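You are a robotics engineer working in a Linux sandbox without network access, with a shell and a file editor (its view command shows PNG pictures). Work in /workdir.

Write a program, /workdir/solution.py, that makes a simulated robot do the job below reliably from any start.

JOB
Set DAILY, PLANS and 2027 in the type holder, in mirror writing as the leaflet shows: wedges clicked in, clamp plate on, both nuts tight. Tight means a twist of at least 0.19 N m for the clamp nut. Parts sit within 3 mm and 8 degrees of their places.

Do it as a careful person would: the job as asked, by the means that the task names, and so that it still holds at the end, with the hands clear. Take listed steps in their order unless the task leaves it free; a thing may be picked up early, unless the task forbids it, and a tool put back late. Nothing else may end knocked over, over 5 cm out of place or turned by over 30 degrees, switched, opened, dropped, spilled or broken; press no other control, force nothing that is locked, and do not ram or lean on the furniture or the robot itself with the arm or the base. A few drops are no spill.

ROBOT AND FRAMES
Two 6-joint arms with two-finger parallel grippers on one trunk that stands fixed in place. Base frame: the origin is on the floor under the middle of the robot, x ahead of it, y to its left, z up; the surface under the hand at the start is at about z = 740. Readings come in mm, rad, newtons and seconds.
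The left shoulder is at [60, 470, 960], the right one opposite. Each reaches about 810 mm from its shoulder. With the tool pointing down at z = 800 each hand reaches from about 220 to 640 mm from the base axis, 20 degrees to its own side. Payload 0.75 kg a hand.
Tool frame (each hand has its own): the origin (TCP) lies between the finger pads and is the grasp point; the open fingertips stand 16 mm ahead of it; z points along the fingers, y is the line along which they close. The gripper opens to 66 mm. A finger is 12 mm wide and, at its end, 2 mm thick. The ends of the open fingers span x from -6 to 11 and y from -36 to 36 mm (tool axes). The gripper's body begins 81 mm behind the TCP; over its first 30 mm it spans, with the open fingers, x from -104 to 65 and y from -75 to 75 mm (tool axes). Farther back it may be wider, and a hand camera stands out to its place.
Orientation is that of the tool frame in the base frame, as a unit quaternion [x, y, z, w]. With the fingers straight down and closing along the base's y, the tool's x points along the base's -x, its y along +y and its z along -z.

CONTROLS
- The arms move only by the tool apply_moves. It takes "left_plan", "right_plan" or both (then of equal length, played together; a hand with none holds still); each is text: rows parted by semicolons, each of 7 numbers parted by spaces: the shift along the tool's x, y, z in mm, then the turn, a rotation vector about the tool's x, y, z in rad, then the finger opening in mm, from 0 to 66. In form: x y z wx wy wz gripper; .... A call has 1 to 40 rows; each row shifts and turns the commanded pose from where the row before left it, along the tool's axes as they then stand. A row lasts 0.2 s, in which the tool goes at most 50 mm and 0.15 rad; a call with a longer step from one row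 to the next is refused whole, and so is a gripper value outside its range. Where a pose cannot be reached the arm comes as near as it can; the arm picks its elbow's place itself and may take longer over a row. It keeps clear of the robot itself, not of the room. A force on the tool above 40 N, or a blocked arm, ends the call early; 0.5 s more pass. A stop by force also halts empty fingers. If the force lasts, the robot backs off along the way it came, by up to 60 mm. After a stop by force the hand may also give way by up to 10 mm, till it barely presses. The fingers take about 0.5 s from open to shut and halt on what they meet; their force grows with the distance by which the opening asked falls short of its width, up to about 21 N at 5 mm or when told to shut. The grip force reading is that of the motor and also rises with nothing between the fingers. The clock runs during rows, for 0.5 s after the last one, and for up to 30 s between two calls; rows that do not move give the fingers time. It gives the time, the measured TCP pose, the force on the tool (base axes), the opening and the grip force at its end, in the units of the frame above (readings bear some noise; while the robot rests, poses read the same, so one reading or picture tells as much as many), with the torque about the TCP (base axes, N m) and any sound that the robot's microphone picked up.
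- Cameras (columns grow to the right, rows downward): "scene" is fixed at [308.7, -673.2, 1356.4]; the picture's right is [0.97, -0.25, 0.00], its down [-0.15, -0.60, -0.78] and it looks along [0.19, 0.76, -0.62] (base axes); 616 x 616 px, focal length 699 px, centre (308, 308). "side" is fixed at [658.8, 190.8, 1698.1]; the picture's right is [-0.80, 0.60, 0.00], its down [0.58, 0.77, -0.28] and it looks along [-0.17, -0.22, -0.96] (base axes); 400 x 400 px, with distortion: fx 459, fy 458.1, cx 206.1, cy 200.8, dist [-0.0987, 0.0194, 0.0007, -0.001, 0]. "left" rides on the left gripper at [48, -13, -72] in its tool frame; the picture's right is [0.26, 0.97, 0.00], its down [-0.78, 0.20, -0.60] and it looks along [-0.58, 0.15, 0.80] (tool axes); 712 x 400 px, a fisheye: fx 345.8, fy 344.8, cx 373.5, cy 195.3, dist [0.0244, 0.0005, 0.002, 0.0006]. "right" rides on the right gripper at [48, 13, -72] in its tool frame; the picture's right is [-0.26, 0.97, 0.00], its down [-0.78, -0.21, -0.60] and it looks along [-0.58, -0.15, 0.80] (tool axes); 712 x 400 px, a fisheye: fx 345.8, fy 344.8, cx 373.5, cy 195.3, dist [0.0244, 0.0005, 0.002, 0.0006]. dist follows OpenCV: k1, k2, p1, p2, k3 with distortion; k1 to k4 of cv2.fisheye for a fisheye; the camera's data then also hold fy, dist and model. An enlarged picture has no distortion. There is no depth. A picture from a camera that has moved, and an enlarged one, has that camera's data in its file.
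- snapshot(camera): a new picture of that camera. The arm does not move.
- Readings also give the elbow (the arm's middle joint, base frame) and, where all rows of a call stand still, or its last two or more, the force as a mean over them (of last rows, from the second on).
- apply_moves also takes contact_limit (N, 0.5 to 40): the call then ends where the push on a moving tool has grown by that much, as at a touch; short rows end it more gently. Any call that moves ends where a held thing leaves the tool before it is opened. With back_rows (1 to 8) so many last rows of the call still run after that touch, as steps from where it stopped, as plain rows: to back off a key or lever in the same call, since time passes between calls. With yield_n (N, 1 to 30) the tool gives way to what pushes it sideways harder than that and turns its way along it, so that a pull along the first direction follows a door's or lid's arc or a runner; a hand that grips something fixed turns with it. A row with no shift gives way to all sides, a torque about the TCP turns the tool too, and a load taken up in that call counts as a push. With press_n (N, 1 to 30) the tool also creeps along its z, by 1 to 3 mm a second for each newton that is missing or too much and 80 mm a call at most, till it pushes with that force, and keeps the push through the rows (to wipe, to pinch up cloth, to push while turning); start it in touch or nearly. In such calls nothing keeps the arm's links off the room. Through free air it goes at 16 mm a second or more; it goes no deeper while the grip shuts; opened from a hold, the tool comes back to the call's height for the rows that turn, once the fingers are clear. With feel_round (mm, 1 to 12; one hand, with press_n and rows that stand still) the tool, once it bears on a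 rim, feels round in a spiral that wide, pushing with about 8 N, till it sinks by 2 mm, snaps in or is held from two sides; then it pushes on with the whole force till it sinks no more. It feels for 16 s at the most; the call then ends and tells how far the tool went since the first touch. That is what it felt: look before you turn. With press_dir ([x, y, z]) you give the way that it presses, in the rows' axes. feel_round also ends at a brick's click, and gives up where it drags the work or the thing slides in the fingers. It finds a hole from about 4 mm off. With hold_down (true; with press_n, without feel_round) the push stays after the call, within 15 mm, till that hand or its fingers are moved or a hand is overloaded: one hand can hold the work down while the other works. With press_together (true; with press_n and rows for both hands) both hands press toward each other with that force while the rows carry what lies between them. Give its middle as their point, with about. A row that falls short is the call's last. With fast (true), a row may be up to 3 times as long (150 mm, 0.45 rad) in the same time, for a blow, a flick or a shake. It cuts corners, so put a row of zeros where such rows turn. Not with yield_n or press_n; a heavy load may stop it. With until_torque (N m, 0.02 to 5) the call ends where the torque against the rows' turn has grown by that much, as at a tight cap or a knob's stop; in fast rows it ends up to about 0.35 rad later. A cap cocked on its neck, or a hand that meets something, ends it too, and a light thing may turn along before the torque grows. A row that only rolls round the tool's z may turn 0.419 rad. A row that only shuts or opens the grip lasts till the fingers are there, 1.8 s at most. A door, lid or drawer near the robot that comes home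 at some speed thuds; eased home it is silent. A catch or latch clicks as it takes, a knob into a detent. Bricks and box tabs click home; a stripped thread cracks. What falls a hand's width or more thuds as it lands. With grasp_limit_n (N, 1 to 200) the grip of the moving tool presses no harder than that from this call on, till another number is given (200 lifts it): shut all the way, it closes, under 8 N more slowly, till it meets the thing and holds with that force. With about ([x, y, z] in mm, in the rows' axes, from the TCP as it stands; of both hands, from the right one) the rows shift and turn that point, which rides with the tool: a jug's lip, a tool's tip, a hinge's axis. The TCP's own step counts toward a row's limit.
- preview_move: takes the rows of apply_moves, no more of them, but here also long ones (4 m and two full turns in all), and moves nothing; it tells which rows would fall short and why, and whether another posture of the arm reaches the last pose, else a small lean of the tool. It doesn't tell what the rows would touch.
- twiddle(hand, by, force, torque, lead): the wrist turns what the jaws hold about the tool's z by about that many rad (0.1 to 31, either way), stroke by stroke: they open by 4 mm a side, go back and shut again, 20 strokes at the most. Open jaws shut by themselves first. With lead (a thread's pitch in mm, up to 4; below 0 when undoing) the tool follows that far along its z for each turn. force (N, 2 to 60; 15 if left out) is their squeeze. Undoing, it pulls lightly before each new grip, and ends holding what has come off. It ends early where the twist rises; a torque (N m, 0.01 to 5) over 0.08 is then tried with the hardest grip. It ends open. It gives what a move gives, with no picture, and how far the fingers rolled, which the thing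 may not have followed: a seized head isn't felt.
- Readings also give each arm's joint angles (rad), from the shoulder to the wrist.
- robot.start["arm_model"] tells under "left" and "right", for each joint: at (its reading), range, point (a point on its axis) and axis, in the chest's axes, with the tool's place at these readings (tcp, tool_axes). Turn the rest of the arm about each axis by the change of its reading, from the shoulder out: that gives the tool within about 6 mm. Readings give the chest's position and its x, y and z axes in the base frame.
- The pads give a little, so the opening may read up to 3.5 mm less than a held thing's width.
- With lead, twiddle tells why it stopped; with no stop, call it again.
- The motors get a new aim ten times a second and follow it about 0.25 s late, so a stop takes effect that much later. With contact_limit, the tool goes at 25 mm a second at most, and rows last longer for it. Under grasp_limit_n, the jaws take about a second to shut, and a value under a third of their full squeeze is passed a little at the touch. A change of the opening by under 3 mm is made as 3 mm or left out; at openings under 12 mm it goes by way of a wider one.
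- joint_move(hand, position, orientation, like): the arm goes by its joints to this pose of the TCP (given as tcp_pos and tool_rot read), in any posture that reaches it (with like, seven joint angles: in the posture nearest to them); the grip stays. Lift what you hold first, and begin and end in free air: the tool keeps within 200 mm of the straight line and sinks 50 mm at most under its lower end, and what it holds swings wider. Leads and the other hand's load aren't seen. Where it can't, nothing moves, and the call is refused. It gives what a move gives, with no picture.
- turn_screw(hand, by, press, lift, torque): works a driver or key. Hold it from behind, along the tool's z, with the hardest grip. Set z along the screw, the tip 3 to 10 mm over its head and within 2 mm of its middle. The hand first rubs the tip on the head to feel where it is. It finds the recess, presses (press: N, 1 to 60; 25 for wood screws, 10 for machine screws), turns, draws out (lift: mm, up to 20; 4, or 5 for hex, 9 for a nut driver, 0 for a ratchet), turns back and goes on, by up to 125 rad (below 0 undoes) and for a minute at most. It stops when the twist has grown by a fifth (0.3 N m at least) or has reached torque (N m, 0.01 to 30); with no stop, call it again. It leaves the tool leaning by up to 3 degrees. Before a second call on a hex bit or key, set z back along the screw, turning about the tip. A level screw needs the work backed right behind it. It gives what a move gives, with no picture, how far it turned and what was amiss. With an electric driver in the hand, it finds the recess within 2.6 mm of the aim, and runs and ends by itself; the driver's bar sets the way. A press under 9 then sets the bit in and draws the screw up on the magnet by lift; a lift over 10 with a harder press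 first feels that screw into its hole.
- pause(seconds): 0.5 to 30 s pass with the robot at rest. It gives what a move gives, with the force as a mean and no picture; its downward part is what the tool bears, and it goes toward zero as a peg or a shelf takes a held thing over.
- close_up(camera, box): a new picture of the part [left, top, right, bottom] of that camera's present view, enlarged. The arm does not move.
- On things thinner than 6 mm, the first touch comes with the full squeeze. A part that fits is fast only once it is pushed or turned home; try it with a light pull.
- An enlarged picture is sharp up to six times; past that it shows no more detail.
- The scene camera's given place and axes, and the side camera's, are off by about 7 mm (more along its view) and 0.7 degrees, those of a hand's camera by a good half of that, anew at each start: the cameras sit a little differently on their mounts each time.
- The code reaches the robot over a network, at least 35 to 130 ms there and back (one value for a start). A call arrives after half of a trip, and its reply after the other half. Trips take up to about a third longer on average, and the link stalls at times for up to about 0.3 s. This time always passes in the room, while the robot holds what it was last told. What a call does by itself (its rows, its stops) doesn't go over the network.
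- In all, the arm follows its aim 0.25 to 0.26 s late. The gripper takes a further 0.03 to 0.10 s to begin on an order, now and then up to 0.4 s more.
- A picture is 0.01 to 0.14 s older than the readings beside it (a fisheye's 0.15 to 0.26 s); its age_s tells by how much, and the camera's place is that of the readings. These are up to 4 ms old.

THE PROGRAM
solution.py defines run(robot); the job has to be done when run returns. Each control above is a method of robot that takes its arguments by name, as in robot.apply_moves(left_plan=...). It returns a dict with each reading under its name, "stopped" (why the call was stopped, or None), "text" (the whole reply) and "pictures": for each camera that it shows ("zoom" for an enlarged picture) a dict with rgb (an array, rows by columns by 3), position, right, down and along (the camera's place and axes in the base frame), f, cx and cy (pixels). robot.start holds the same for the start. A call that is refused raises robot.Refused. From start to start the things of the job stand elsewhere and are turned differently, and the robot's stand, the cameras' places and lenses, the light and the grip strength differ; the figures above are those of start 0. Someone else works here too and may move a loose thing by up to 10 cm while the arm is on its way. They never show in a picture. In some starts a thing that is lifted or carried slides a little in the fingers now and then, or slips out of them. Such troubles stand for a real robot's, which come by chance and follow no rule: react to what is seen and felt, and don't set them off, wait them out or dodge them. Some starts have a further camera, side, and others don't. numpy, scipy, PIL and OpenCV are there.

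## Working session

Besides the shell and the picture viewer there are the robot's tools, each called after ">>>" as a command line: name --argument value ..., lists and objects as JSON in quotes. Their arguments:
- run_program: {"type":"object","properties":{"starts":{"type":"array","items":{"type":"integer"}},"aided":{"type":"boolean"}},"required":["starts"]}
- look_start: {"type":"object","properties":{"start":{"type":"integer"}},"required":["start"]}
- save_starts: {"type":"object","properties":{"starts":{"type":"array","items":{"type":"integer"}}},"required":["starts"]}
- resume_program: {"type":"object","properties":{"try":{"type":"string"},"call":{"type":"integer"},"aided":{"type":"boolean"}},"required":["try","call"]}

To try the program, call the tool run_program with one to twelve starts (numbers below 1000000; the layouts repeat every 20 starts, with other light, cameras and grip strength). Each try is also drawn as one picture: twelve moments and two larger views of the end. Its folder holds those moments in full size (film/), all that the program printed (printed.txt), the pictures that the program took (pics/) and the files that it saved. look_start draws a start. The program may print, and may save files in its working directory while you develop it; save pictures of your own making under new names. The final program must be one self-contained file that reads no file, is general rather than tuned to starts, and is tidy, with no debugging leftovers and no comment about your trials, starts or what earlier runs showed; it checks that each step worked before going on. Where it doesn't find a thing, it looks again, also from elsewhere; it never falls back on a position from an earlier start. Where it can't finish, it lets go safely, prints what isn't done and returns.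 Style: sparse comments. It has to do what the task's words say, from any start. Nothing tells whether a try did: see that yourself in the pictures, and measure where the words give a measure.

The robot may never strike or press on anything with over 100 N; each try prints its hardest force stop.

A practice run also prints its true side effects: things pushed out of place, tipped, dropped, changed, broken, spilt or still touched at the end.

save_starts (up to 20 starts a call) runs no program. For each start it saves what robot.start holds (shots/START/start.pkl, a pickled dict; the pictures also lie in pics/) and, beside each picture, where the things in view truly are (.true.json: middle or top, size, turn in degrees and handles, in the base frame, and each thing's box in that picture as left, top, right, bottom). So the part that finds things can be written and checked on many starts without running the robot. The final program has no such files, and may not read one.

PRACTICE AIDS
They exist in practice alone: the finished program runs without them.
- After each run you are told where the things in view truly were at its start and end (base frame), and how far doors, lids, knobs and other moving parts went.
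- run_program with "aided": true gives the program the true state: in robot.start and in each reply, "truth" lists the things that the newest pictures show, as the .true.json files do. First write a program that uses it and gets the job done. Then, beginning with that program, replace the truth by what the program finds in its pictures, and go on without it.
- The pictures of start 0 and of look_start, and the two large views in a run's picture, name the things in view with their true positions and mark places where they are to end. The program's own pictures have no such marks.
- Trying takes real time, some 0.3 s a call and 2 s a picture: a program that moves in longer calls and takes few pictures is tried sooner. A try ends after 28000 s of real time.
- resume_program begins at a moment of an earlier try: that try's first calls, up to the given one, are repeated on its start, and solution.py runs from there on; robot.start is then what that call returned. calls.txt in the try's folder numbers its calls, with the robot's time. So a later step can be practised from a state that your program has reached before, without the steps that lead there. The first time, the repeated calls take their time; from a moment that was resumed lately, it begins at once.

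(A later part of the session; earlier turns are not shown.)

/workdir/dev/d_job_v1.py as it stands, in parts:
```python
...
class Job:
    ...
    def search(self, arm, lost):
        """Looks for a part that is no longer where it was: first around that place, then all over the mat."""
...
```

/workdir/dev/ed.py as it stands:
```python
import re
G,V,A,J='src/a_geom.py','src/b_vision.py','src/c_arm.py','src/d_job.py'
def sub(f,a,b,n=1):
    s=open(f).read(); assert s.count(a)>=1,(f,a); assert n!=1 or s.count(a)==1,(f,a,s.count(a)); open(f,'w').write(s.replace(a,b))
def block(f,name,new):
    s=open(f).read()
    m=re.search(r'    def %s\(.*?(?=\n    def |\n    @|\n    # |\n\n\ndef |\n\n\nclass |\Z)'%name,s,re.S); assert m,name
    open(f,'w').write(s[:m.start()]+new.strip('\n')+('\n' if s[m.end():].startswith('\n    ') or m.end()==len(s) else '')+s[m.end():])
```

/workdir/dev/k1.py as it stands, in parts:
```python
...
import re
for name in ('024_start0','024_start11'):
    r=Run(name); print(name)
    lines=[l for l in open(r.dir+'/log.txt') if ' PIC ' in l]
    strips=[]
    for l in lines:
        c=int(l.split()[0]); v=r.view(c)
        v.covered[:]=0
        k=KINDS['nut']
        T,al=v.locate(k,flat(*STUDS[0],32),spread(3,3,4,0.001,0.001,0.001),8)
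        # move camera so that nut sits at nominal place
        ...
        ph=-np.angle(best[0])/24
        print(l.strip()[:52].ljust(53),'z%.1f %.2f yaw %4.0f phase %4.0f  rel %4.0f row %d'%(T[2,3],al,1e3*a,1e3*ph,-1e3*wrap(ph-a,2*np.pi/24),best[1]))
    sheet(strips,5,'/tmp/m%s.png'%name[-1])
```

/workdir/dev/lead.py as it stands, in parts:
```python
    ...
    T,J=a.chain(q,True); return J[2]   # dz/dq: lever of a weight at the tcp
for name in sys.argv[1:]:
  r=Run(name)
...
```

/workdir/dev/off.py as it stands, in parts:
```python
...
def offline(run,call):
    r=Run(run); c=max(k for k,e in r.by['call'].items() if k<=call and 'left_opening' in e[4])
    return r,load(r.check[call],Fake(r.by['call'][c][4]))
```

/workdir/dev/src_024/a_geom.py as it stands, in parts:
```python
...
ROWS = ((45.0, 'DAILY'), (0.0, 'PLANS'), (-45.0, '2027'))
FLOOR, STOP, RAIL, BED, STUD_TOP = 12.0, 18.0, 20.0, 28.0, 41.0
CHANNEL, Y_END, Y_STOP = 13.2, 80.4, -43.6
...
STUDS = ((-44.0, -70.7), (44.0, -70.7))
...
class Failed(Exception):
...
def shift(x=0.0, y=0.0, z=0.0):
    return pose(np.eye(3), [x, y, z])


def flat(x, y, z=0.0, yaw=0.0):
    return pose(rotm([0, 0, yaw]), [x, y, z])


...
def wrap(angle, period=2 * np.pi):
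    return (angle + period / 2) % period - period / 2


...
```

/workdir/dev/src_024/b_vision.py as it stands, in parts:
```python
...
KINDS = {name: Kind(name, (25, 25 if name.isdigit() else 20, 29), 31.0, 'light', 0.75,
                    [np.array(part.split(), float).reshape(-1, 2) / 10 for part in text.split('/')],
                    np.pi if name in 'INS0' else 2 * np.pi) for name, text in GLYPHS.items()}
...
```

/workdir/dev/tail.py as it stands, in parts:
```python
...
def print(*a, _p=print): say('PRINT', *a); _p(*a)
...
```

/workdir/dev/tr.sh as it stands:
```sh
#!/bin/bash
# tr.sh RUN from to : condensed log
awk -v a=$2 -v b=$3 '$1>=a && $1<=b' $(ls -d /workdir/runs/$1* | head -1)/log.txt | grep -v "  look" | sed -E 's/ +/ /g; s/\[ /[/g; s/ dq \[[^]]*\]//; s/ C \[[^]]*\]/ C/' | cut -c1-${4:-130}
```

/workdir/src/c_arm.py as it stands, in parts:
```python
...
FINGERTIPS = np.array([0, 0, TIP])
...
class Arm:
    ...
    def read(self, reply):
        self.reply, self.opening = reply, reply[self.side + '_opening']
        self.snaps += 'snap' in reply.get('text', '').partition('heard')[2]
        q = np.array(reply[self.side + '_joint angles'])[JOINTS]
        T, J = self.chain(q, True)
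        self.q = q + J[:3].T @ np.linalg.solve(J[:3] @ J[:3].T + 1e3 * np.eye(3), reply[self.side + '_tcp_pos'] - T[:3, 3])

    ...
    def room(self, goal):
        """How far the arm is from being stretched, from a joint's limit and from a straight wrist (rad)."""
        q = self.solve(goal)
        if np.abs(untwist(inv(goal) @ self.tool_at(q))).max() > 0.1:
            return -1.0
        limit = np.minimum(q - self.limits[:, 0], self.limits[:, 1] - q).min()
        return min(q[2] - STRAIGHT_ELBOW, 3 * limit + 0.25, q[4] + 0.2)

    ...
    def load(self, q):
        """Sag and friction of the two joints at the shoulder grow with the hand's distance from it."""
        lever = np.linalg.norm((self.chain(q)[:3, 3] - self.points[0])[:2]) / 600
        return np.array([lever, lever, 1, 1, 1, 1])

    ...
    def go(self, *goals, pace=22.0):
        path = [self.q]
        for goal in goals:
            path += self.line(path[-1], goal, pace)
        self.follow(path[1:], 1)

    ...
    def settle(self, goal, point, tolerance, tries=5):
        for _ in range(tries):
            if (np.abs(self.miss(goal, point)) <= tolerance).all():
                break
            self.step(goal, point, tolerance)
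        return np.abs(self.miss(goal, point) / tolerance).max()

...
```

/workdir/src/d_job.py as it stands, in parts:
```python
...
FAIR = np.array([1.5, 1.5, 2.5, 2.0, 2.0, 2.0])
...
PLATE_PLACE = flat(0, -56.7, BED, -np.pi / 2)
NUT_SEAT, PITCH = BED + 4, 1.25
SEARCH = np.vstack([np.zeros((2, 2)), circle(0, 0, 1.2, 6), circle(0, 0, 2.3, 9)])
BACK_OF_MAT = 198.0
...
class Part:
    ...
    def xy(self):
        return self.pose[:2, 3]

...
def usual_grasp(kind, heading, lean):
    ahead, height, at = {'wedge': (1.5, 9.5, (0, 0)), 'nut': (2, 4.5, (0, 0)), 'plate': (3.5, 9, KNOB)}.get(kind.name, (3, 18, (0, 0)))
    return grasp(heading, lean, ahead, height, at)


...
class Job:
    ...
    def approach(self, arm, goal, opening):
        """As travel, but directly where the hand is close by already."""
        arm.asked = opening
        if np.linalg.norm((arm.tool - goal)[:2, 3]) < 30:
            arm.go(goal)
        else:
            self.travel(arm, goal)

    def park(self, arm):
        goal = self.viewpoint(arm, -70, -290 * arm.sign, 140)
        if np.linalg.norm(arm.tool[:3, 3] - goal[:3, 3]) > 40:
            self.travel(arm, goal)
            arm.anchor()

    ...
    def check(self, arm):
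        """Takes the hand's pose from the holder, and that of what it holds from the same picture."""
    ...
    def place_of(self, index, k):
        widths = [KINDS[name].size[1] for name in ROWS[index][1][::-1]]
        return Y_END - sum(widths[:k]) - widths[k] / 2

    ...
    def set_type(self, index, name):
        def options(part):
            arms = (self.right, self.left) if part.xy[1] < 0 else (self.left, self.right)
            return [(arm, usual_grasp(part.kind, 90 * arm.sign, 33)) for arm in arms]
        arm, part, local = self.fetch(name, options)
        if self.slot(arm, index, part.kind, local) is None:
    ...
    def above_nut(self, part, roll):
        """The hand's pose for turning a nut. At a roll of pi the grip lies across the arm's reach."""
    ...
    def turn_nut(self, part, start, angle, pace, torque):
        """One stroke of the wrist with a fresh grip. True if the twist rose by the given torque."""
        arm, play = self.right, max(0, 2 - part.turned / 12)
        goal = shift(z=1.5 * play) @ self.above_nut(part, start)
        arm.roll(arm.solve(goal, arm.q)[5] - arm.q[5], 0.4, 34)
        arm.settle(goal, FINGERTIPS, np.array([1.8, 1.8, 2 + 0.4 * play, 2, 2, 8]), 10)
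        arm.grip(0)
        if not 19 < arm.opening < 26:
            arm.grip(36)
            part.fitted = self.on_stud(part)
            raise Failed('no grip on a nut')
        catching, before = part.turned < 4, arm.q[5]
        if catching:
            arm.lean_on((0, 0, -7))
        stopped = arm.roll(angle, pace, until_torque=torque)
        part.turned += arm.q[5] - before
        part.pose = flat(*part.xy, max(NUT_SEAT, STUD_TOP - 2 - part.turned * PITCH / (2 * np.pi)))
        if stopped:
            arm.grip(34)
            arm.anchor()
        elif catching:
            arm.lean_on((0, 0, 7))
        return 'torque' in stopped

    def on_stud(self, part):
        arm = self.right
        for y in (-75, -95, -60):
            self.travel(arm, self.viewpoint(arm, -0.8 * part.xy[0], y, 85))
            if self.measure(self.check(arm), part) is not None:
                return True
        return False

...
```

```bash
cd /workdir; for r in 0 8 11 3; do echo start $r; grep -E "PIC|FAIL|SEATED|Trouble" runs/025_start$r/log.txt | cut -c1-100; done
```

```text
start 0
 107 PIC run 1 43 t 1.56 q -1.230 M 0.00 open 34.1 [ 44.1 -66.2  37.3] 
 151 PIC run 1 43 t 24.68 q -1.154 M -0.02 open 33.8 [ 44.4 -73.3  36.7] 
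 158 PIC run 1 43 t 26.28 q -1.180 M -0.02 open 34.1 [ 44.2 -73.5  38.7] 
 172 PIC run 1 43 t 32.72 q -1.124 M -0.02 open 33.8 [ 44.1 -73.1  38.4] 
 179 PIC run 1 43 t 34.11 q -1.398 M -0.02 open 34.1 [ 46.4 -73.0  38.6] 
 184 PIC T0.20 0 43 t 34.89 q 0.330 M 0.10 open 21.6 [ 44.0 -70.7  36.5] 
 188 PIC T0.24 0 43 t 35.67 q 0.384 M 0.27 open 21.6 [ 43.7 -70.8  35.4] 
 194 PIC T0.28 0 43 t 36.45 q 0.382 M 0.16 open 21.6 [ 44.0 -71.1  35.5] 
 198 PIC T0.32 0 43 t 37.24 q 0.389 M 0.06 open 21.6 [ 43.2 -71.4  36.2] 
 202 PIC T0.36 0 43 t 38.01 q 0.379 M 0.19 open 21.6 [ 43.3 -71.4  35.7] 
 205 PIC open 43 t 38.01 q 0.389 M -0.04 open 35.6 [ 41.2 -68.8  36.0] 
 208 SEATED True
 320 PIC run 0 -44 t 35.83 q -0.375 M 0.09 open 21.6 [-47.3 -71.5  36.4] 
 324 PIC run 0 -44 t 38.22 q -0.374 M 0.15 open 21.3 [-47.9 -71.5  37.1] 
 331 PIC run 1 -44 t 38.83 q -2.168 M 0.04 open 34.3 [-44.8 -70.9  34.7] 
 335 PIC T0.20 0 -44 t 39.61 q 0.372 M 0.33 open 22.6 [-44.2 -69.7  35.3] 
 341 PIC T0.24 1 -44 t 40.19 q 0.201 M 0.03 open 33.5 [-42.7 -68.4  35.9] 
 348 PIC T0.28 1 -44 t 40.82 q 0.234 M -0.00 open 33.5 [-45.5 -70.9  36.4] 
 354 PIC T0.32 1 -44 t 41.48 q 0.260 M 0.04 open 33.5 [-44.3 -69.1  37.3] 
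 360 PIC T0.36 1 -44 t 42.13 q 0.253 M 0.00 open 33.5 [-43.5 -68.9  38.7] 
 363 PIC open -44 t 42.13 q 0.253 M 0.02 open 36.7 [-42.8 -67.2  39.0] 
 366 SEATED True
start 8
 150 PIC run 0 43 t 35.82 q -0.401 M 0.14 open 21.6 [ 43.2 -70.8  36.2] 
 154 PIC run 0 43 t 38.20 q -0.401 M 0.18 open 21.6 [ 42.6 -71.6  36.8] 
 160 PIC run 1 43 t 38.42 q -2.588 M -0.08 open 33.8 [ 40.3 -71.7  36.2] 
 167 PIC T0.20 1 43 t 38.73 q -0.161 M 0.01 open 34.6 [ 42.9 -70.8  36.3] 
 173 PIC T0.24 1 43 t 39.02 q -0.134 M -0.03 open 34.6 [ 41.5 -72.8  36.8] 
 180 PIC T0.28 1 43 t 39.37 q -0.119 M -0.02 open 33.5 [ 43.5 -71.4  40.2] 
 188 PIC T0.32 1 43 t 39.74 q -0.087 M -0.01 open 33.5 [ 43.3 -71.3  38.1] 
 192 PIC T0.36 0 43 t 40.51 q 0.349 M 0.25 open 23.0 [ 44.0 -72.6  37.2] 
 195 PIC open 43 t 40.51 q 0.360 M 0.01 open 36.4 [ 43.7 -72.0  38.8] 
 198 SEATED True
 290 PIC run 0 -44 t 35.83 q -0.391 M 0.13 open 21.2 [-47.5 -71.5  34.9] 
 295 PIC run 0 -44 t 38.21 q -0.422 M 0.15 open 21.2 [-48.2 -74.5  34.5] 
 301 PIC run 1 -44 t 38.62 q -2.379 M 0.03 open 34.6 [-44.1 -71.3  36.0] 
 307 PIC T0.20 1 -44 t 39.09 q 0.042 M -0.06 open 33.5 [-47.1 -71.1  36.6] 
 313 PIC T0.24 1 -44 t 39.58 q 0.063 M -0.00 open 33.5 [-46.1 -71.9  36.8] 
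 320 PIC T0.28 1 -44 t 40.08 q 0.066 M -0.02 open 33.5 [-44.9 -71.0  37.2] 
 326 PIC T0.32 1 -44 t 40.62 q 0.110 M -0.03 open 33.5 [-45.6 -71.3  37.1] 
 331 PIC T0.36 0 -44 t 41.39 q 0.340 M 0.14 open 22.3 [-44.0 -70.7  34.5] 
 334 PIC open -44 t 41.39 q 0.351 M 0.01 open 35.3 [-45.3 -69.0  34.5] 
 337 SEATED True
start 11
 160 PIC run 0 44 t 35.80 q -0.372 M 0.16 open 21.2 [ 43.6 -70.7  35.6] 
 164 PIC run 0 44 t 38.18 q -0.363 M 0.27 open 21.2 [ 43.1 -71.7  36.5] 
 170 PIC run 1 44 t 38.35 q -2.597 M -0.01 open 34.5 [ 44.2 -70.8  36.7] 
 176 PIC T0.20 1 44 t 38.55 q -0.185 M -0.06 open 34.2 [ 42.4 -72.1  35.5] 
 183 PIC T0.24 1 44 t 38.82 q -0.175 M 0.02 open 34.3 [ 42.8 -71.0  36.8] 
 189 PIC T0.28 1 44 t 39.11 q -0.093 M -0.02 open 34.2 [ 41.7 -72.2  38.8] 
 197 PIC T0.32 1 44 t 39.86 q 0.311 M -0.06 open 34.5 [ 43.0 -68.1  35.5] 
 202 PIC T0.36 0 44 t 40.62 q 0.370 M 0.47 open 21.4 [ 44.7 -71.2  38.0] 
 205 PIC open 44 t 40.62 q 0.386 M -0.03 open 35.5 [ 44.7 -70.9  38.1] 
 208 SEATED True
 296 PIC run 0 -43 t 35.77 q -0.361 M 0.11 open 21.2 [-45.2 -71.6  34.8] 
 300 PIC run 0 -43 t 38.14 q -0.372 M 0.14 open 21.2 [-44.7 -70.9  33.9] 
 306 PIC run 1 -43 t 38.47 q -2.428 M -0.05 open 34.2 [-46.6 -71.4  34.9] 
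 314 PIC T0.20 1 -43 t 38.87 q 0.016 M -0.02 open 34.2 [-44.1 -70.3  35.6] 
 320 PIC T0.24 1 -43 t 39.30 q 0.030 M -0.06 open 34.2 [-43.9 -70.5  37.2] 
 326 PIC T0.28 1 -43 t 39.76 q 0.059 M -0.00 open 34.3 [-43.8 -70.2  37.4] 
 332 PIC T0.32 1 -43 t 40.24 q 0.086 M -0.01 open 34.3 [-43.4 -71.3  37.5] 
 338 PIC T0.36 1 -43 t 40.78 q 0.147 M -0.01 open 34.4 [-44.3 -70.4  37.7] 
 341 PIC open -43 t 40.78 q 0.147 M -0.02 open 34.4 [-43.3 -69.0  37.4] 
 344 SEATED True
start 3
 144 PIC run 0 43 t 35.84 q -0.360 M 0.09 open 21.6 [ 42.5 -72.4  36.1] 
 148 PIC run 0 43 t 38.23 q -0.360 M 0.08 open 21.6 [ 42.5 -72.4  36.8] 
 156 PIC run 1 43 t 40.12 q -0.878 M 0.02 open 33.9 [ 44.1 -72.9  36.6] 
 163 PIC T0.20 1 43 t 40.43 q -0.098 M -0.03 open 34.4 [ 43.5 -71.5  36.7] 
 170 PIC T0.24 1 43 t 41.20 q 0.360 M -0.01 open 33.6 [ 43.3 -69.9  35.6] 
 176 PIC T0.28 1 43 t 41.94 q 0.354 M 0.02 open 33.6 [ 44.3 -71.6  36.2] 
 180 PIC T0.32 0 43 t 42.71 q 0.379 M 0.46 open 21.6 [ 45.7 -71.5  35.9] 
 184 PIC T0.36 0 43 t 43.47 q 0.401 M 0.48 open 21.8 [ 46.9 -71.7  36.6] 
 187 PIC open 43 t 43.47 q 0.414 M 0.02 open 35.8 [ 46.1 -70.4  36.2] 
 190 SEATED True
 276 PIC run 0 -43 t 35.84 q -0.354 M 0.08 open 21.3 [-46.1 -72.2  36.8] 
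 280 PIC run 0 -43 t 38.23 q -0.365 M 0.12 open 21.3 [-46.5 -73.5  36.7] 
 286 PIC run 1 -43 t 38.61 q -2.370 M -0.04 open 34.2 [-45.0 -72.6  36.9] 
 292 PIC T0.20 1 -43 t 39.11 q 0.098 M 0.01 open 33.6 [-46.1 -72.5  37.2] 
 298 PIC T0.24 1 -43 t 39.59 q 0.087 M -0.05 open 34.4 [-46.8 -72.9  36.9] 
 305 PIC T0.28 1 -43 t 40.08 q 0.086 M -0.02 open 34.4 [-45.6 -71.8  37.2] 
 312 PIC T0.32 1 -43 t 40.61 q 0.126 M -0.00 open 33.6 [-45.5 -72.3  37.2] 
 316 PIC T0.36 0 -43 t 41.38 q 0.382 M 0.41 open 22.7 [-46.4 -72.7  37.0] 
 319 PIC open -43 t 41.38 q 0.396 M -0.01 open 35.8 [-46.5 -72.2  37.0] 
 322 SEATED True
```

```bash
cd /workdir && python3 - <<'E'
s=open('dev/k1.py').read()
s=s.replace("('024_start0','024_start11')","sys.argv[1:]").replace("STUDS[0]","ST").replace("c=int(l.split()[0]);","c=int(l.split()[0]); ST=STUDS[0] if re.search(r' -4\\d t',l) else STUDS[1];")
s=s.replace("print(l.strip()[:52].ljust(53),'z%.1f %.2f yaw %4.0f phase %4.0f  rel %4.0f row %d'%(T[2,3],al,1e3*a,1e3*ph,-1e3*wrap(ph-a,2*np.pi/24),best[1]))","print(l.strip()[:28].ljust(28),'z%.1f yaw %4.0f rel %4.0f r%d'%(T[2,3],1e3*a,-1e3*wrap(ph-a,2*np.pi/24),best[1]))")
s=s.replace("if ' PIC ' in l]","if ' PIC ' in l and float(l.split(' t ')[1].split()[0])>38.3]")
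open('dev/k1.py','w').write(s)
E
python3 dev/k1.py 025_start0 025_start8 025_start11 025_start3
```

```text
025_start0
331 PIC run 1 -44 t 38.83 q  z32.3 yaw  -26 rel    5 r27
335 PIC T0.20 0 -44 t 39.61  z33.3 yaw  -16 rel  -36 r21
341 PIC T0.24 1 -44 t 40.19  z33.7 yaw  -14 rel  -26 r19
348 PIC T0.28 1 -44 t 40.82  z33.5 yaw  -13 rel  -21 r17
354 PIC T0.32 1 -44 t 41.48  z33.4 yaw  -13 rel  -21 r19
360 PIC T0.36 1 -44 t 42.13  z33.5 yaw  -15 rel  -15 r21
363 PIC open -44 t 42.13 q 0 z33.5 yaw  -15 rel  -14 r20
025_start8
160 PIC run 1 43 t 38.42 q - z32.7 yaw   -4 rel   55 r17
167 PIC T0.20 1 43 t 38.73 q z33.9 yaw  -16 rel   45 r16
173 PIC T0.24 1 43 t 39.02 q z33.6 yaw  -19 rel   64 r16
180 PIC T0.28 1 43 t 39.37 q z33.7 yaw  -23 rel   65 r16
188 PIC T0.32 1 43 t 39.74 q z34.1 yaw  -23 rel  104 r16
192 PIC T0.36 0 43 t 40.51 q z33.8 yaw  -37 rel -125 r16
195 PIC open 43 t 40.51 q 0. z33.4 yaw  -39 rel -127 r16
301 PIC run 1 -44 t 38.62 q  z33.3 yaw  -18 rel   49 r16
307 PIC T0.20 1 -44 t 39.09  z33.8 yaw   -6 rel  112 r17
313 PIC T0.24 1 -44 t 39.58  z33.5 yaw   -5 rel  120 r17
320 PIC T0.28 1 -44 t 40.08  z33.7 yaw   -6 rel -127 r17
326 PIC T0.32 1 -44 t 40.62  z33.5 yaw   -5 rel -114 r17
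331 PIC T0.36 0 -44 t 41.39  z33.4 yaw   -3 rel  131 r17
334 PIC open -44 t 41.39 q 0 z33.3 yaw  -11 rel  122 r17
025_start11
170 PIC run 1 44 t 38.35 q - z33.1 yaw    8 rel   13 r16
176 PIC T0.20 1 44 t 38.55 q z33.9 yaw  -16 rel   -4 r16
183 PIC T0.24 1 44 t 38.82 q z33.9 yaw  -20 rel   17 r16
189 PIC T0.28 1 44 t 39.11 q z33.7 yaw  -25 rel   74 r16
197 PIC T0.32 1 44 t 39.86 q z33.6 yaw  -22 rel  -30 r16
202 PIC T0.36 0 44 t 40.62 q z32.7 yaw  -21 rel  -23 r23
205 PIC open 44 t 40.62 q 0. z33.8 yaw  -19 rel  -18 r16
306 PIC run 1 -43 t 38.47 q  z33.7 yaw  -12 rel    5 r16
314 PIC T0.20 1 -43 t 38.87  z33.5 yaw   -1 rel   69 r16
320 PIC T0.24 1 -43 t 39.30  z33.6 yaw   -4 rel   81 r16
326 PIC T0.28 1 -43 t 39.76  z33.7 yaw   -4 rel  101 r16
332 PIC T0.32 1 -43 t 40.24  z33.6 yaw   -5 rel  119 r16
338 PIC T0.36 1 -43 t 40.78  z33.7 yaw   -4 rel -119 r17
341 PIC open -43 t 40.78 q 0 z33.5 yaw   -4 rel -114 r16
025_start3
156 PIC run 1 43 t 40.12 q - z32.9 yaw  -18 rel   82 r16
163 PIC T0.20 1 43 t 40.43 q z32.7 yaw  -17 rel   87 r16
170 PIC T0.24 1 43 t 41.20 q z32.9 yaw  -23 rel   -6 r16
176 PIC T0.28 1 43 t 41.94 q z33.1 yaw  -24 rel   -0 r16
180 PIC T0.32 0 43 t 42.71 q z32.7 yaw  -29 rel   -1 r16
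184 PIC T0.36 0 43 t 43.47 q z33.2 yaw  -22 rel    9 r16
187 PIC open 43 t 43.47 q 0. z32.9 yaw  -27 rel    5 r16
286 PIC run 1 -43 t 38.61 q  z32.4 yaw  -18 rel   78 r16
292 PIC T0.20 1 -43 t 39.11  z32.4 yaw   -3 rel  129 r16
298 PIC T0.24 1 -43 t 39.59  z32.6 yaw   -5 rel -127 r16
305 PIC T0.28 1 -43 t 40.08  z32.6 yaw   -5 rel -117 r16
312 PIC T0.32 1 -43 t 40.61  z32.6 yaw   -4 rel -105 r16
316 PIC T0.36 0 -43 t 41.38  z32.5 yaw   -4 rel  -89 r13
319 PIC open -43 t 41.38 q 0 z32.5 yaw    4 rel  -76 r13
```

```bash
cd /workdir && bash dev/tr.sh 025_start0 146 190 150
```

```text
 146 mv r 3 tip [44.7 -69.8 35.4] err [1.2 0.9 -0.4]
 147 grip r 0 21.60 20.70
 148 >> apply_moves stopped in row 9 (right hand): the torque grew by the amount asked; the commanded pose is now the measured one stopped in row 9 (r
 148 roll 2.40 q -1.14 lead -2 tip [43.6 -74.7 35.6] M -0.17 21.80
 149 grip r 34 33.80 0.00
 151 PIC run 1 43 t 24.68 q -1.154 M -0.02 open 33.8 [44.4 -73.3 36.7] 
 151 == turn_nut nut 0.37 2.40 0.20 0.12
 151 == above_nut nut 0.37
 152 roll -1.62 q -2.77 lead -9 tip [43.0 -71.7 38.7] M -0.05 33.80
 153 mv r 3 tip [43.1 -71.6 35.1] err [-0.6 -0.5 -0.9]
 154 grip r 0 21.60 20.50
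 155 >> apply_moves stopped in row 9 (right hand): the torque grew by the amount asked; the commanded pose is now the measured one stopped in row 9 (r
 155 roll 2.40 q -1.18 lead -6 tip [43.3 -73.4 35.5] M -0.17 22.10
 156 grip r 34 33.80 0.20
 158 PIC run 1 43 t 26.28 q -1.180 M -0.02 open 34.1 [44.2 -73.5 38.7] 
 158 == turn_nut nut 0.37 2.40 0.20 0.12
 158 == above_nut nut 0.37
 159 roll -1.59 q -2.77 lead -8 tip [43.8 -71.8 37.9] M -0.08 34.10
 160 grip r 0 21.60 20.90
 161 roll 2.40 q -0.38 lead 7 tip [41.8 -72.9 37.7] M 0.08 21.60
 161 == turn_nut nut 0.37 2.40 0.20 0.12
 161 == above_nut nut 0.37
 162 roll -2.39 q -2.75 lead -13 tip [44.5 -71.6 38.5] M -0.02 33.50
 163 mv r 3 tip [44.3 -70.6 37.3] err [1.2 0.5 1.1]
 164 grip r 0 21.60 20.90
 165 roll 2.40 q -0.39 lead 12 tip [42.2 -72.6 35.5] M 0.10 21.60
 165 == turn_nut nut 0.37 2.40 0.20 0.12
 165 == above_nut nut 0.37
 166 roll -2.38 q -2.75 lead -13 tip [41.3 -71.1 35.3] M -0.03 33.50
 167 mv r 3 tip [42.3 -70.2 35.2] err [-1.2 0.5 -0.3]
 168 grip r 0 21.60 21.00
 169 >> apply_moves stopped in row 9 (right hand): the torque grew by the amount asked; the commanded pose is now the measured one stopped in row 9 (r
 169 roll 2.40 q -1.11 lead -2 tip [43.2 -73.0 35.6] M -0.14 21.80
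 170 grip r 34 33.80 0.10
 172 PIC run 1 43 t 32.72 q -1.124 M -0.02 open 33.8 [44.1 -73.1 38.4] 
 172 == turn_nut nut 0.37 2.40 0.20 0.12
 172 == above_nut nut 0.37
 173 roll -1.65 q -2.77 lead -4 tip [44.8 -72.2 39.5] M -0.07 33.80
 174 mv r 3 tip [44.6 -70.1 34.8] err [1.1 0.8 -1.2]
 175 grip r 0 21.80 21.50
 176 >> apply_moves stopped in row 8 (right hand): the torque grew by the amount asked; the commanded pose is now the measured one stopped in row 8 (r
 176 roll 2.40 q -1.40 lead -7 tip [44.4 -74.3 35.3] M -0.17 22.10
 177 grip r 34 33.80 0.10
 179 PIC run 1 43 t 34.11 q -1.398 M -0.02 open 34.1 [46.4 -73.0 38.6] 
 179 == turn_nut nut 2.74 0.79 0.02 0.20
 179 == above_nut nut 2.74
 180 roll 1.00 q -0.41 lead 9 tip [46.6 -73.2 38.1] M 0.05 34.10
 181 mv r 3 tip [43.7 -70.5 37.1] err [0.1 0.2 1.1]
 182 grip r 0 22.10 20.90
 183 roll 0.79 q 0.33 lead 6 tip [44.0 -70.7 36.5] M 0.08 21.60
 184 PIC T0.20 0 43 t 34.89 q 0.330 M 0.10 open 21.6 [44.0 -70.7 36.5] 
 184 == turn_nut nut 2.74 0.79 0.02 0.24
 184 == above_nut nut 2.74
 185 roll -0.73 q -0.38 lead -11 tip [43.4 -69.9 35.9] M -0.06 33.50
 186 grip r 0 21.80 21.20
 187 roll 0.79 q 0.38 lead 10 tip [43.7 -70.8 35.4] M 0.21 21.60
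 188 PIC T0.24 0 43 t 35.67 q 0.384 M 0.27 open 21.6 [43.7 -70.8 35.4] 
 188 == turn_nut nut 2.74 0.79 0.02 0.28
 188 == above_nut nut 2.74
 189 roll -0.79 q -0.38 lead -12 tip [41.0 -67.3 35.5] M -0.05 34.10
 190 mv r 3 tip [42.4 -67.2 35.5] err [-1.4 3.3 0.1]
```

```bash
cd /workdir && cat > /tmp/p.py <<'E'
exec(open('dev/ed.py').read())
block(J,'tighten','''
    def run_down(self, part):
        for _ in range(26):
            if self.turn_nut(part, 0.37, 2.4, 0.2, 0.12) and part.turned > THREAD - 4:
                return
        raise Failed('a nut did not run down')

    def tighten(self, part):
        """Runs a nut down, then twists it slowly: once to feel that it bears, once hard, and once more as a proof."""
        arm, goal = self.right, self.above_nut(part, 0.37)
        self.park(self.left)
        self.approach(arm, shift(z=35) @ goal, 36)
        arm.go(shift(z=24) @ goal)
        self.check(arm)
        arm.settle(shift(z=18) @ goal, FINGERTIPS, FAIR * [1.3, 1.3, 1.6, 1, 1, 2], 4)
        for _ in range(4):
            self.run_down(part)
            bears, _, holds = [self.turn_nut(part, np.pi - 0.5, 1.05, 0.027, torque) for torque in (0.26, 0.35, 0.26)]
            if bears and holds:
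                break
        else:
            raise Failed('a nut could not be twisted tight')
        arm.go(shift(z=40) @ arm.tool, pace=10)
        part.secured = self.on_stud(part)
        if not part.secured:
            raise Failed('a nut is not seen on its seat')
''')
sub(J,"NUT_SEAT, PITCH = BED + 4, 1.25\n","NUT_SEAT, THREAD = BED + 4, 38.0\n")
sub(J,"max(NUT_SEAT, STUD_TOP - 2 - part.turned * PITCH / (2 * np.pi))","np.interp(part.turned, (0, THREAD), (STUD_TOP - 2, NUT_SEAT))")
E
python3 /tmp/p.py; grep -n -E "== (set_type|close_row|slide|slot|recover)|PRINT" runs/022_start14/log.txt | head -40; cat dev/off.py
```

```text
1:   0 == recover
59:  38 == set_type 0 Y
83:  54 == slide right 0
91:  58 == set_type 0 L
114:  73 == slide right 0
124:  79 == set_type 0 I
149:  96 == slide right 0
159: 102 == set_type 0 A
160: 102 == close_row 0
172: 111 == slide left 0
181: 116 PRINT Trouble: there is no room for A
182: 117 == recover
220: 138 == set_type 0 A
221: 138 == close_row 0
236: 149 == slide left 0
244: 153 PRINT Trouble: there is no room for A
245: 154 == recover
283: 175 == set_type 0 A
284: 175 == close_row 0
297: 185 == slide left 0
305: 189 PRINT Trouble: there is no room for A
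309: 194 PRINT Not done: setting DAILY, setting PLANS, setting 2027, clicking the wedges in, putting the plate on, tightening the nuts
exec(open('/workdir/dev/ld.py').read())
import zlib, base64
RESUME=None; QUIET=[]
_t=open('/workdir/dev/tail.py').read()
exec(_t[_t.index('def dump(job)'):_t.index('def mark(name)')])
class Fake:
    def __init__(s,start): s.start=start
def offline(run,call):
    r=Run(run); c=max(k for k,e in r.by['call'].items() if k<=call and 'left_opening' in e[4])
    return r,load(r.check[call],Fake(r.by['call'][c][4]))
```

```bash
cd /workdir && cat > /tmp/t.py <<'E'
exec(open('/workdir/dev/off.py').read())
r,job=offline('022_start14',138)
for arm in (job.left,job.right):
    print(arm.side,'holder',arm.state[6:9],np.degrees(arm.state[9]))
    for lean in (33,36,40):
        print(lean,[ '%d:%.2f'%(y,arm.room(flat(45,y,FLOOR)@usual_grasp(KINDS['A'],90*arm.sign,lean))) for y in (-28,-20,-10,0,10,30,50,70)])
    for h in (80,70):
        print('h',h,[ '%d:%.2f'%(y,arm.room(flat(45,y,FLOOR)@usual_grasp(KINDS['A'],h*arm.sign,33))) for y in (-28,-20,-10,0,10,30,50,70)])
E
python3 /tmp/t.py; grep -h "type holder" shots/*/pics/*scene*.true.json 2>/dev/null | head -3; python3 - <<'E'
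import json,glob,pickle
for d in sorted(glob.glob('/workdir/shots/*'),key=lambda s:int(s.split('/')[-1])):
    f=glob.glob(d+'/**/*scene*.true.json',recursive=True)
    if not f: continue
    t=json.load(open(f[0])); t=t if isinstance(t,list) else t.get('things',t)
    h=[x for x in t if 'holder' in str(x.get('name',''))]
    s=pickle.load(open(d+'/start.pkl','rb'))
    print(d.split('/')[-1],h[0].get('middle'),h[0].get('turn',h[0].get('turned')), s['chest position'])
E
```

```text
left holder [466.3 -20.4 746.7] -2.42915243000297
33 ['-28:-1.00', '-20:-0.07', '-10:0.22', '0:0.38', '10:0.51', '30:0.65', '50:0.76', '70:0.85']
36 ['-28:-0.04', '-20:0.17', '-10:0.34', '0:0.47', '10:0.58', '30:0.70', '50:0.80', '70:0.88']
40 ['-28:0.19', '-20:0.31', '-10:0.44', '0:0.55', '10:0.64', '30:0.76', '50:0.85', '70:0.93']
h 80 ['-28:0.30', '-20:0.43', '-10:0.54', '0:0.62', '10:0.68', '30:0.79', '50:0.89', '70:0.95']
h 70 ['-28:0.53', '-20:0.60', '-10:0.67', '0:0.73', '10:0.79', '30:0.86', '50:0.84', '70:0.82']
right holder [477.7 -14.0 748.5] 1.6901025661114406
33 ['-28:0.75', '-20:0.71', '-10:0.66', '0:0.60', '10:0.53', '30:0.31', '50:-1.00', '70:-1.00']
36 ['-28:0.79', '-20:0.76', '-10:0.71', '0:0.65', '10:0.59', '30:0.42', '50:0.06', '70:-1.00']
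40 ['-28:0.84', '-20:0.81', '-10:0.76', '0:0.72', '10:0.66', '30:0.50', '50:0.25', '70:-1.00']
h 80 ['-28:0.88', '-20:0.85', '-10:0.80', '0:0.75', '10:0.69', '30:0.57', '50:0.37', '70:-1.00']
h 70 ['-28:0.84', '-20:0.85', '-10:0.86', '0:0.85', '10:0.80', '30:0.69', '50:0.55', '70:0.31']
{"time_s": 0.0, "things": [{"name": "type holder", "centre": [485.0, 0.0, 769.0], "size": [190.0, 140.0, 41.0], "yaw": -90.0, "tilt": 0, "foot_top_z": [749.0, 790.0], "box": [247, 277, 389, 397]}, {"name": "letter y block", "centre": [440.0, -208.0, 764.0], "size": [20.0, 25.0, 31.0], "yaw": -90.0, "tilt": 0, "foot_top_z": [749.0, 780.0], "box": [309, 440, 337, 476]}, {"name": "letter l block", "centre": [440.0, 266.0, 764.0], "size": [20.0, 25.0, 31.0], "yaw": -90.0, "tilt": 0, "foot_top_z": [749.0, 780.0], "box": [232, 215, 251, 239]}, {"name": "letter i block", "centre": [505.0, -324.0, 764.0], "size": [20.0, 25.0, 31.0], "yaw": -90.0, "tilt": 0, "foot_top_z": [749.0, 780.0], "box": [404, 518, 439, 558]}, {"name": "letter a block", "centre": [505.0, 150.0, 764.0], "size": [20.0, 25.0, 31.0], "yaw": -90.0, "tilt": 0, "foot_top_z": [749.0, 780.0], "box": [290, 249, 310, 275]}, {"name": "letter d block", "centre": [440.0, -324.0, 764.0], "size": [20.0, 25.0, 31.0], "yaw": -90.0, "tilt": 0, "foot_top_z": [749.0, 780.0], "box": [339, 533, 372, 574]}, {"name": "letter s block", "centre": [440.0, 150.0, 764.0], "size": [20.0, 25.0, 31.0], "yaw": -90.0, "tilt": 0, "foot_top_z": [749.0, 780.0], "box": [246, 256, 267, 282]}, {"name": "letter n block", "centre": [505.0, -208.0, 764.0], "size": [20.0, 25.0, 31.0], "yaw": -90.0, "tilt": 0, "foot_top_z": [749.0, 780.0], "box": [366, 429, 396, 464]}, {"name": "letter a block", "centre": [505.0, 266.0, 764.0], "size": [20.0, 25.0, 31.0], "yaw": -90.0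, "tilt": 0, "foot_top_z": [749.0, 780.0], "box": [273, 210, 292, 233]}, {"name": "letter l block", "centre": [440.0, -150.0, 764.0], "size": [20.0, 25.0, 31.0], "yaw": -90.0, "tilt": 0, "foot_top_z": [749.0, 780.0], "box": [295, 402, 322, 436]}, {"name": "letter p block", "centre": [440.0, 324.0, 764.0], "size": [20.0, 25.0, 31.0], "yaw": -90.0, "tilt": 0, "foot_top_z": [749.0, 780.0], "box": [226, 197, 245, 220]}, {"name": "figure seven block", "centre": [505.0, -266.0, 764.0], "size": [25.0, 25.0, 31.0], "yaw": -90.0, "tilt": 0, "foot_top_z": [749.0, 780.0], "box": [383, 468, 417, 510]}, {"name": "figure two block", "centre": [505.0, 208.0, 764.0], "size": [25.0, 25.0, 31.0], "yaw": -90.0, "tilt": 0, "foot_top_z": [749.0, 780.0], "box": [281, 228, 301, 254]}, {"name": "figure zero block", "centre": [440.0, -266.0, 764.0], "size": [25.0, 25.0, 31.0], "yaw": -90.0, "tilt": 0, "foot_top_z": [749.0, 780.0], "box": [322, 482, 354, 524]}, {"name": "figure two block", "centre": [440.0, 208.0, 764.0], "size": [25.0, 25.0, 31.0], "yaw": -90.0, "tilt": 0, "foot_top_z": [749.0, 780.0], "box": [239, 234, 259, 260]}, {"name": "clamp plate", "centre": [606.0, 220.0, 757.0], "size": [64.0, 124.0, 16.0], "yaw": 0.0, "tilt": 0, "foot_top_z": [749.0, 765.0], "box": [322, 211, 384, 260]}]}
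{"time_s": 0.0, "things": [{"name": "type holder", "centre": [485.0, 0.0, 769.0], "size": [190.0, 140.0, 41.0], "yaw": -90.0, "tilt": 0, "foot_top_z": [749.0, 790.0], "box": [217, 273, 367, 400]}, {"name": "letter y block", "centre": [440.0, -208.0, 764.0], "size": [20.0, 25.0, 31.0], "yaw": -90.0, "tilt": 0, "foot_top_z": [749.0, 780.0], "box": [323, 435, 350, 469]}, {"name": "letter l block", "centre": [440.0, 266.0, 764.0], "size": [20.0, 25.0, 31.0], "yaw": -90.0, "tilt": 0, "foot_top_z": [749.0, 780.0], "box": [180, 222, 200, 246]}, {"name": "letter i block", "centre": [505.0, -324.0, 764.0], "size": [20.0, 25.0, 31.0], "yaw": -90.0, "tilt": 0, "foot_top_z": [749.0, 780.0], "box": [424, 489, 456, 525]}, {"name": "letter a block", "centre": [505.0, 150.0, 764.0], "size": [20.0, 25.0, 31.0], "yaw": -90.0, "tilt": 0, "foot_top_z": [749.0, 780.0], "box": [246, 249, 267, 275]}, {"name": "letter d block", "centre": [440.0, -324.0, 764.0], "size": [20.0, 25.0, 31.0], "yaw": -90.0, "tilt": 0, "foot_top_z": [749.0, 780.0], "box": [375, 514, 407, 552]}, {"name": "letter s block", "centre": [440.0, 150.0, 764.0], "size": [20.0, 25.0, 31.0], "yaw": -90.0, "tilt": 0, "foot_top_z": [749.0, 780.0], "box": [207, 262, 228, 288]}, {"name": "letter n block", "centre": [505.0, -208.0, 764.0], "size": [20.0, 25.0, 31.0], "yaw": -90.0, "tilt": 0, "foot_top_z": [749.0, 780.0], "box": [369, 414, 397, 447]}, {"name": "letter a block", "centre": [505.0, 266.0, 764.0], "size": [20.0, 25.0, 31.0], "yaw": -90.0, "tilt": 0, "foot_top_z": [749.0, 780.0], "box": [217, 211, 236, 234]}, {"name": "letter l block", "centre": [440.0, -150.0, 764.0], "size": [20.0, 25.0, 31.0], "yaw": -90.0, "tilt": 0, "foot_top_z": [749.0, 780.0], "box": [300, 400, 326, 433]}, {"name": "letter p block", "centre": [440.0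, 324.0, 764.0], "size": [20.0, 25.0, 31.0], "yaw": -90.0, "tilt": 0, "foot_top_z": [749.0, 780.0], "box": [167, 203, 187, 227]}, {"name": "figure seven block", "centre": [505.0, -266.0, 764.0], "size": [25.0, 25.0, 31.0], "yaw": -90.0, "tilt": 0, "foot_top_z": [749.0, 780.0], "box": [394, 448, 426, 486]}, {"name": "figure two block", "centre": [505.0, 208.0, 764.0], "size": [25.0, 25.0, 31.0], "yaw": -90.0, "tilt": 0, "foot_top_z": [749.0, 780.0], "box": [230, 229, 252, 255]}, {"name": "figure zero block", "centre": [440.0, -266.0, 764.0], "size": [25.0, 25.0, 31.0], "yaw": -90.0, "tilt": 0, "foot_top_z": [749.0, 780.0], "box": [347, 471, 378, 510]}, {"name": "figure two block", "centre": [440.0, 208.0, 764.0], "size": [25.0, 25.0, 31.0], "yaw": -90.0, "tilt": 0, "foot_top_z": [749.0, 780.0], "box": [192, 240, 214, 267]}, {"name": "clamp plate", "centre": [606.0, 220.0, 757.0], "size": [64.0, 124.0, 16.0], "yaw": 0.0, "tilt": 0, "foot_top_z": [749.0, 765.0], "box": [260, 201, 328, 253]}]}
{"time_s": 0.0, "things": [{"name": "type holder", "centre": [483.0, -5.0, 769.0], "size": [190.0, 140.0, 41.0], "yaw": -91.0, "tilt": 0, "foot_top_z": [749.0, 790.0], "box": [242, 276, 394, 407]}, {"name": "letter y block", "centre": [436.0, -212.0, 764.0], "size": [20.0, 25.0, 31.0], "yaw": -91.0, "tilt": 0, "foot_top_z": [749.0, 780.0], "box": [360, 438, 386, 469]}, {"name": "letter l block", "centre": [441.0, 262.0, 764.0], "size": [20.0, 25.0, 31.0], "yaw": -91.0, "tilt": 0, "foot_top_z": [749.0, 780.0], "box": [193, 226, 214, 252]}, {"name": "letter i block", "centre": [499.0, -329.0, 764.0], "size": [20.0, 25.0, 31.0], "yaw": -91.0, "tilt": 0, "foot_top_z": [749.0, 780.0], "box": [456, 481, 485, 514]}, {"name": "letter a block", "centre": [505.0, 145.0, 764.0], "size": [20.0, 25.0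, 31.0], "yaw": -91.0, "tilt": 0, "foot_top_z": [749.0, 780.0], "box": [265, 254, 285, 280]}, {"name": "letter d block", "centre": [434.0, -328.0, 764.0], "size": [20.0, 25.0, 31.0], "yaw": -91.0, "tilt": 0, "foot_top_z": [749.0, 780.0], "box": [414, 506, 443, 540]}, {"name": "letter s block", "centre": [440.0, 146.0, 764.0], "size": [20.0, 25.0, 31.0], "yaw": -91.0, "tilt": 0, "foot_top_z": [749.0, 780.0], "box": [227, 270, 249, 296]}, {"name": "letter n block", "centre": [501.0, -213.0, 764.0], "size": [20.0, 25.0, 31.0], "yaw": -91.0, "tilt": 0, "foot_top_z": [749.0, 780.0], "box": [401, 415, 427, 446]}, {"name": "letter a block", "centre": [506.0, 261.0, 764.0], "size": [20.0, 25.0, 31.0], "yaw": -91.0, "tilt": 0, "foot_top_z": [749.0, 780.0], "box": [229, 212, 249, 237]}, {"name": "letter l block", "centre": [436.0, -154.0, 764.0], "size": [20.0, 25.0, 31.0], "yaw": -91.0, "tilt": 0, "foot_top_z": [749.0, 780.0], "box": [335, 406, 360, 437]}, {"name": "letter p block", "centre": [442.0, 320.0, 764.0], "size": [20.0, 25.0, 31.0], "yaw": -91.0, "tilt": 0, "foot_top_z": [749.0, 780.0], "box": [177, 206, 197, 231]}, {"name": "figure seven block", "centre": [500.0, -271.0, 764.0], "size": [25.0, 25.0, 31.0], "yaw": -91.0, "tilt": 0, "foot_top_z": [749.0, 780.0], "box": [426, 446, 457, 481]}, {"name": "figure two block", "centre": [505.0, 203.0, 764.0], "size": [25.0, 25.0, 31.0], "yaw": -91.0, "tilt": 0, "foot_top_z": [749.0, 780.0], "box": [245, 232, 267, 259]}, {"name": "figure zero block", "centre": [435.0, -270.0, 764.0], "size": [25.0, 25.0, 31.0], "yaw": -91.0, "tilt": 0, "foot_top_z": [749.0, 780.0], "box": [385, 469, 415, 505]}, {"name": "figure two block", "centre": [440.0, 204.0, 764.0], "size": [25.0, 25.0, 31.0], "yaw": -91.0, "tilt": 0, "foot_top_z": [749.0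, 780.0], "box": [209, 247, 232, 274]}, {"name": "clamp plate", "centre": [606.0, 214.0, 757.0], "size": [64.0, 124.0, 16.0], "yaw": -1.0, "tilt": 0, "foot_top_z": [749.0, 765.0], "box": [271, 197, 343, 255]}]}
0 None None [-0.2, -0.1, 960.1]
1 None None [-0.0, -0.1, 960.1]
2 None None [-0.1, -0.0, 960.1]
3 None None [-0.1, -0.0, 960.0]
4 None None [-0.1, -0.0, 959.9]
5 None None [0.0, -0.1, 959.9]
6 None None [0.2, 0.1, 960.0]
7 None None [0.2, -0.0, 959.9]
8 None None [0.1, 0.1, 960.1]
9 None None [0.0, -0.1, 960.0]
10 None None [0.1, 0.0, 959.8]
11 None None [-0.1, 0.1, 960.0]
12 None None [0.0, -0.2, 960.2]
13 None None [-0.2, -0.0, 960.0]
14 None None [-0.1, 0.2, 960.0]
15 None None [-0.0, 0.1, 959.8]
16 None None [-0.0, -0.0, 960.1]
17 None None [0.0, 0.0, 960.0]
18 None None [-0.1, -0.2, 960.0]
19 None None [-0.0, 0.0, 960.1]
```

```bash
cd /workdir && cat > /tmp/p.py <<'E'
exec(open('dev/ed.py').read())
block(J,'slot','''
    def slot(self, arm, index, kind, local, packed=False):
        """The y nearest to a row's last block, as it stands or when packed, at which the arm can lower the next one."""
        row, x, half = self.rows[index], ROWS[index][0], kind.size[1] / 2
        top = Y_END - 7
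        if row:
            last = self.place_of(index, len(row) - 1) - 2 if packed else row[-1].xy[1]
            top = last - row[-1].kind.size[1] / 2 - (6 if arm is self.right else 9)
        return next((y for y in np.arange(top - half, Y_STOP + half + 5, -1.0) if arm.room(flat(x, y, FLOOR) @ local) > 0.44), None)
''')
sub(J,"""            return [(arm, usual_grasp(part.kind, 90 * arm.sign, 33)) for arm in arms]
""","""            grasps = ((arm, usual_grasp(part.kind, 90 * arm.sign, lean)) for arm in arms for lean in (33, 36, 39))
            return (option for option in grasps if self.slot(option[0], index, part.kind, option[1], True) is not None)
""")
E
python3 /tmp/p.py; grep -n -E "== (set_wedge|press_wedge|recover|wedge_row)|PRINT|snap" runs/022_start19/log.txt | cut -c1-100 | tail -32;  grep -n -E "== (set_wedge|press_wedge|recover|wedge_row)|PRINT|snap" runs/022_start3/log.txt | cut -c1-100 | tail -22
```

```text
220: 143 == recover
313: 204 PRINT Trouble: stopped in row 6 (left hand): the held thing left the tool; the commanded po
315: 206 == recover
728: 464 PRINT Trouble: 2 is not where it was
729: 465 == recover
810: 510 == set_wedge 0
839: 531 == press_wedge wedge
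847: 538   >> apply_moves None heard: snap
850: 539 == set_wedge 1
877: 557 == press_wedge wedge
889: 567 == press_wedge wedge
901: 577 == set_wedge 1 wedge
930: 596 == press_wedge wedge
943: 607 == press_wedge wedge
951: 614   >> apply_moves None heard: snap
954: 615 == set_wedge 2
981: 633 == press_wedge wedge
993: 643 == press_wedge wedge
1005: 653 == set_wedge 2 wedge
1036: 674 == press_wedge wedge
1050: 686 == press_wedge wedge
1062: 696 PRINT Trouble: the wedge of 2027 did not click in
1063: 697 == recover
1097: 720 == press_wedge wedge
1109: 730 == press_wedge wedge
1121: 740 == set_wedge 2 wedge
1149: 758 == press_wedge wedge
1161: 768 == press_wedge wedge
1173: 778 PRINT Trouble: the wedge of 2027 did not click in
1174: 779 == recover
1208: 802 == press_wedge wedge
1217: 810   >> apply_moves None heard: snap
80:  57 PRINT Trouble: the type holder was not found
81:  58 == recover
501: 334 PRINT Trouble: stopped in row 5 (left hand): the held thing left the tool; the commanded po
503: 336 == recover
545: 360 PRINT Trouble: L is not where it was
546: 361 == recover
857: 550 == set_wedge 0
886: 571 == press_wedge wedge
895: 579   >> apply_moves None heard: snap
898: 580 == set_wedge 1
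925: 598 == press_wedge wedge
934: 606   >> apply_moves None heard: snap
937: 607 == set_wedge 2
967: 628 == press_wedge wedge
979: 638 == press_wedge wedge
991: 648 == set_wedge 2 wedge
1021: 668 == press_wedge wedge
1033: 678 == press_wedge wedge
1045: 688 PRINT Trouble: the wedge of 2027 did not click in
1046: 689 == recover
1080: 712 == press_wedge wedge
1090: 721   >> apply_moves None heard: snap
```

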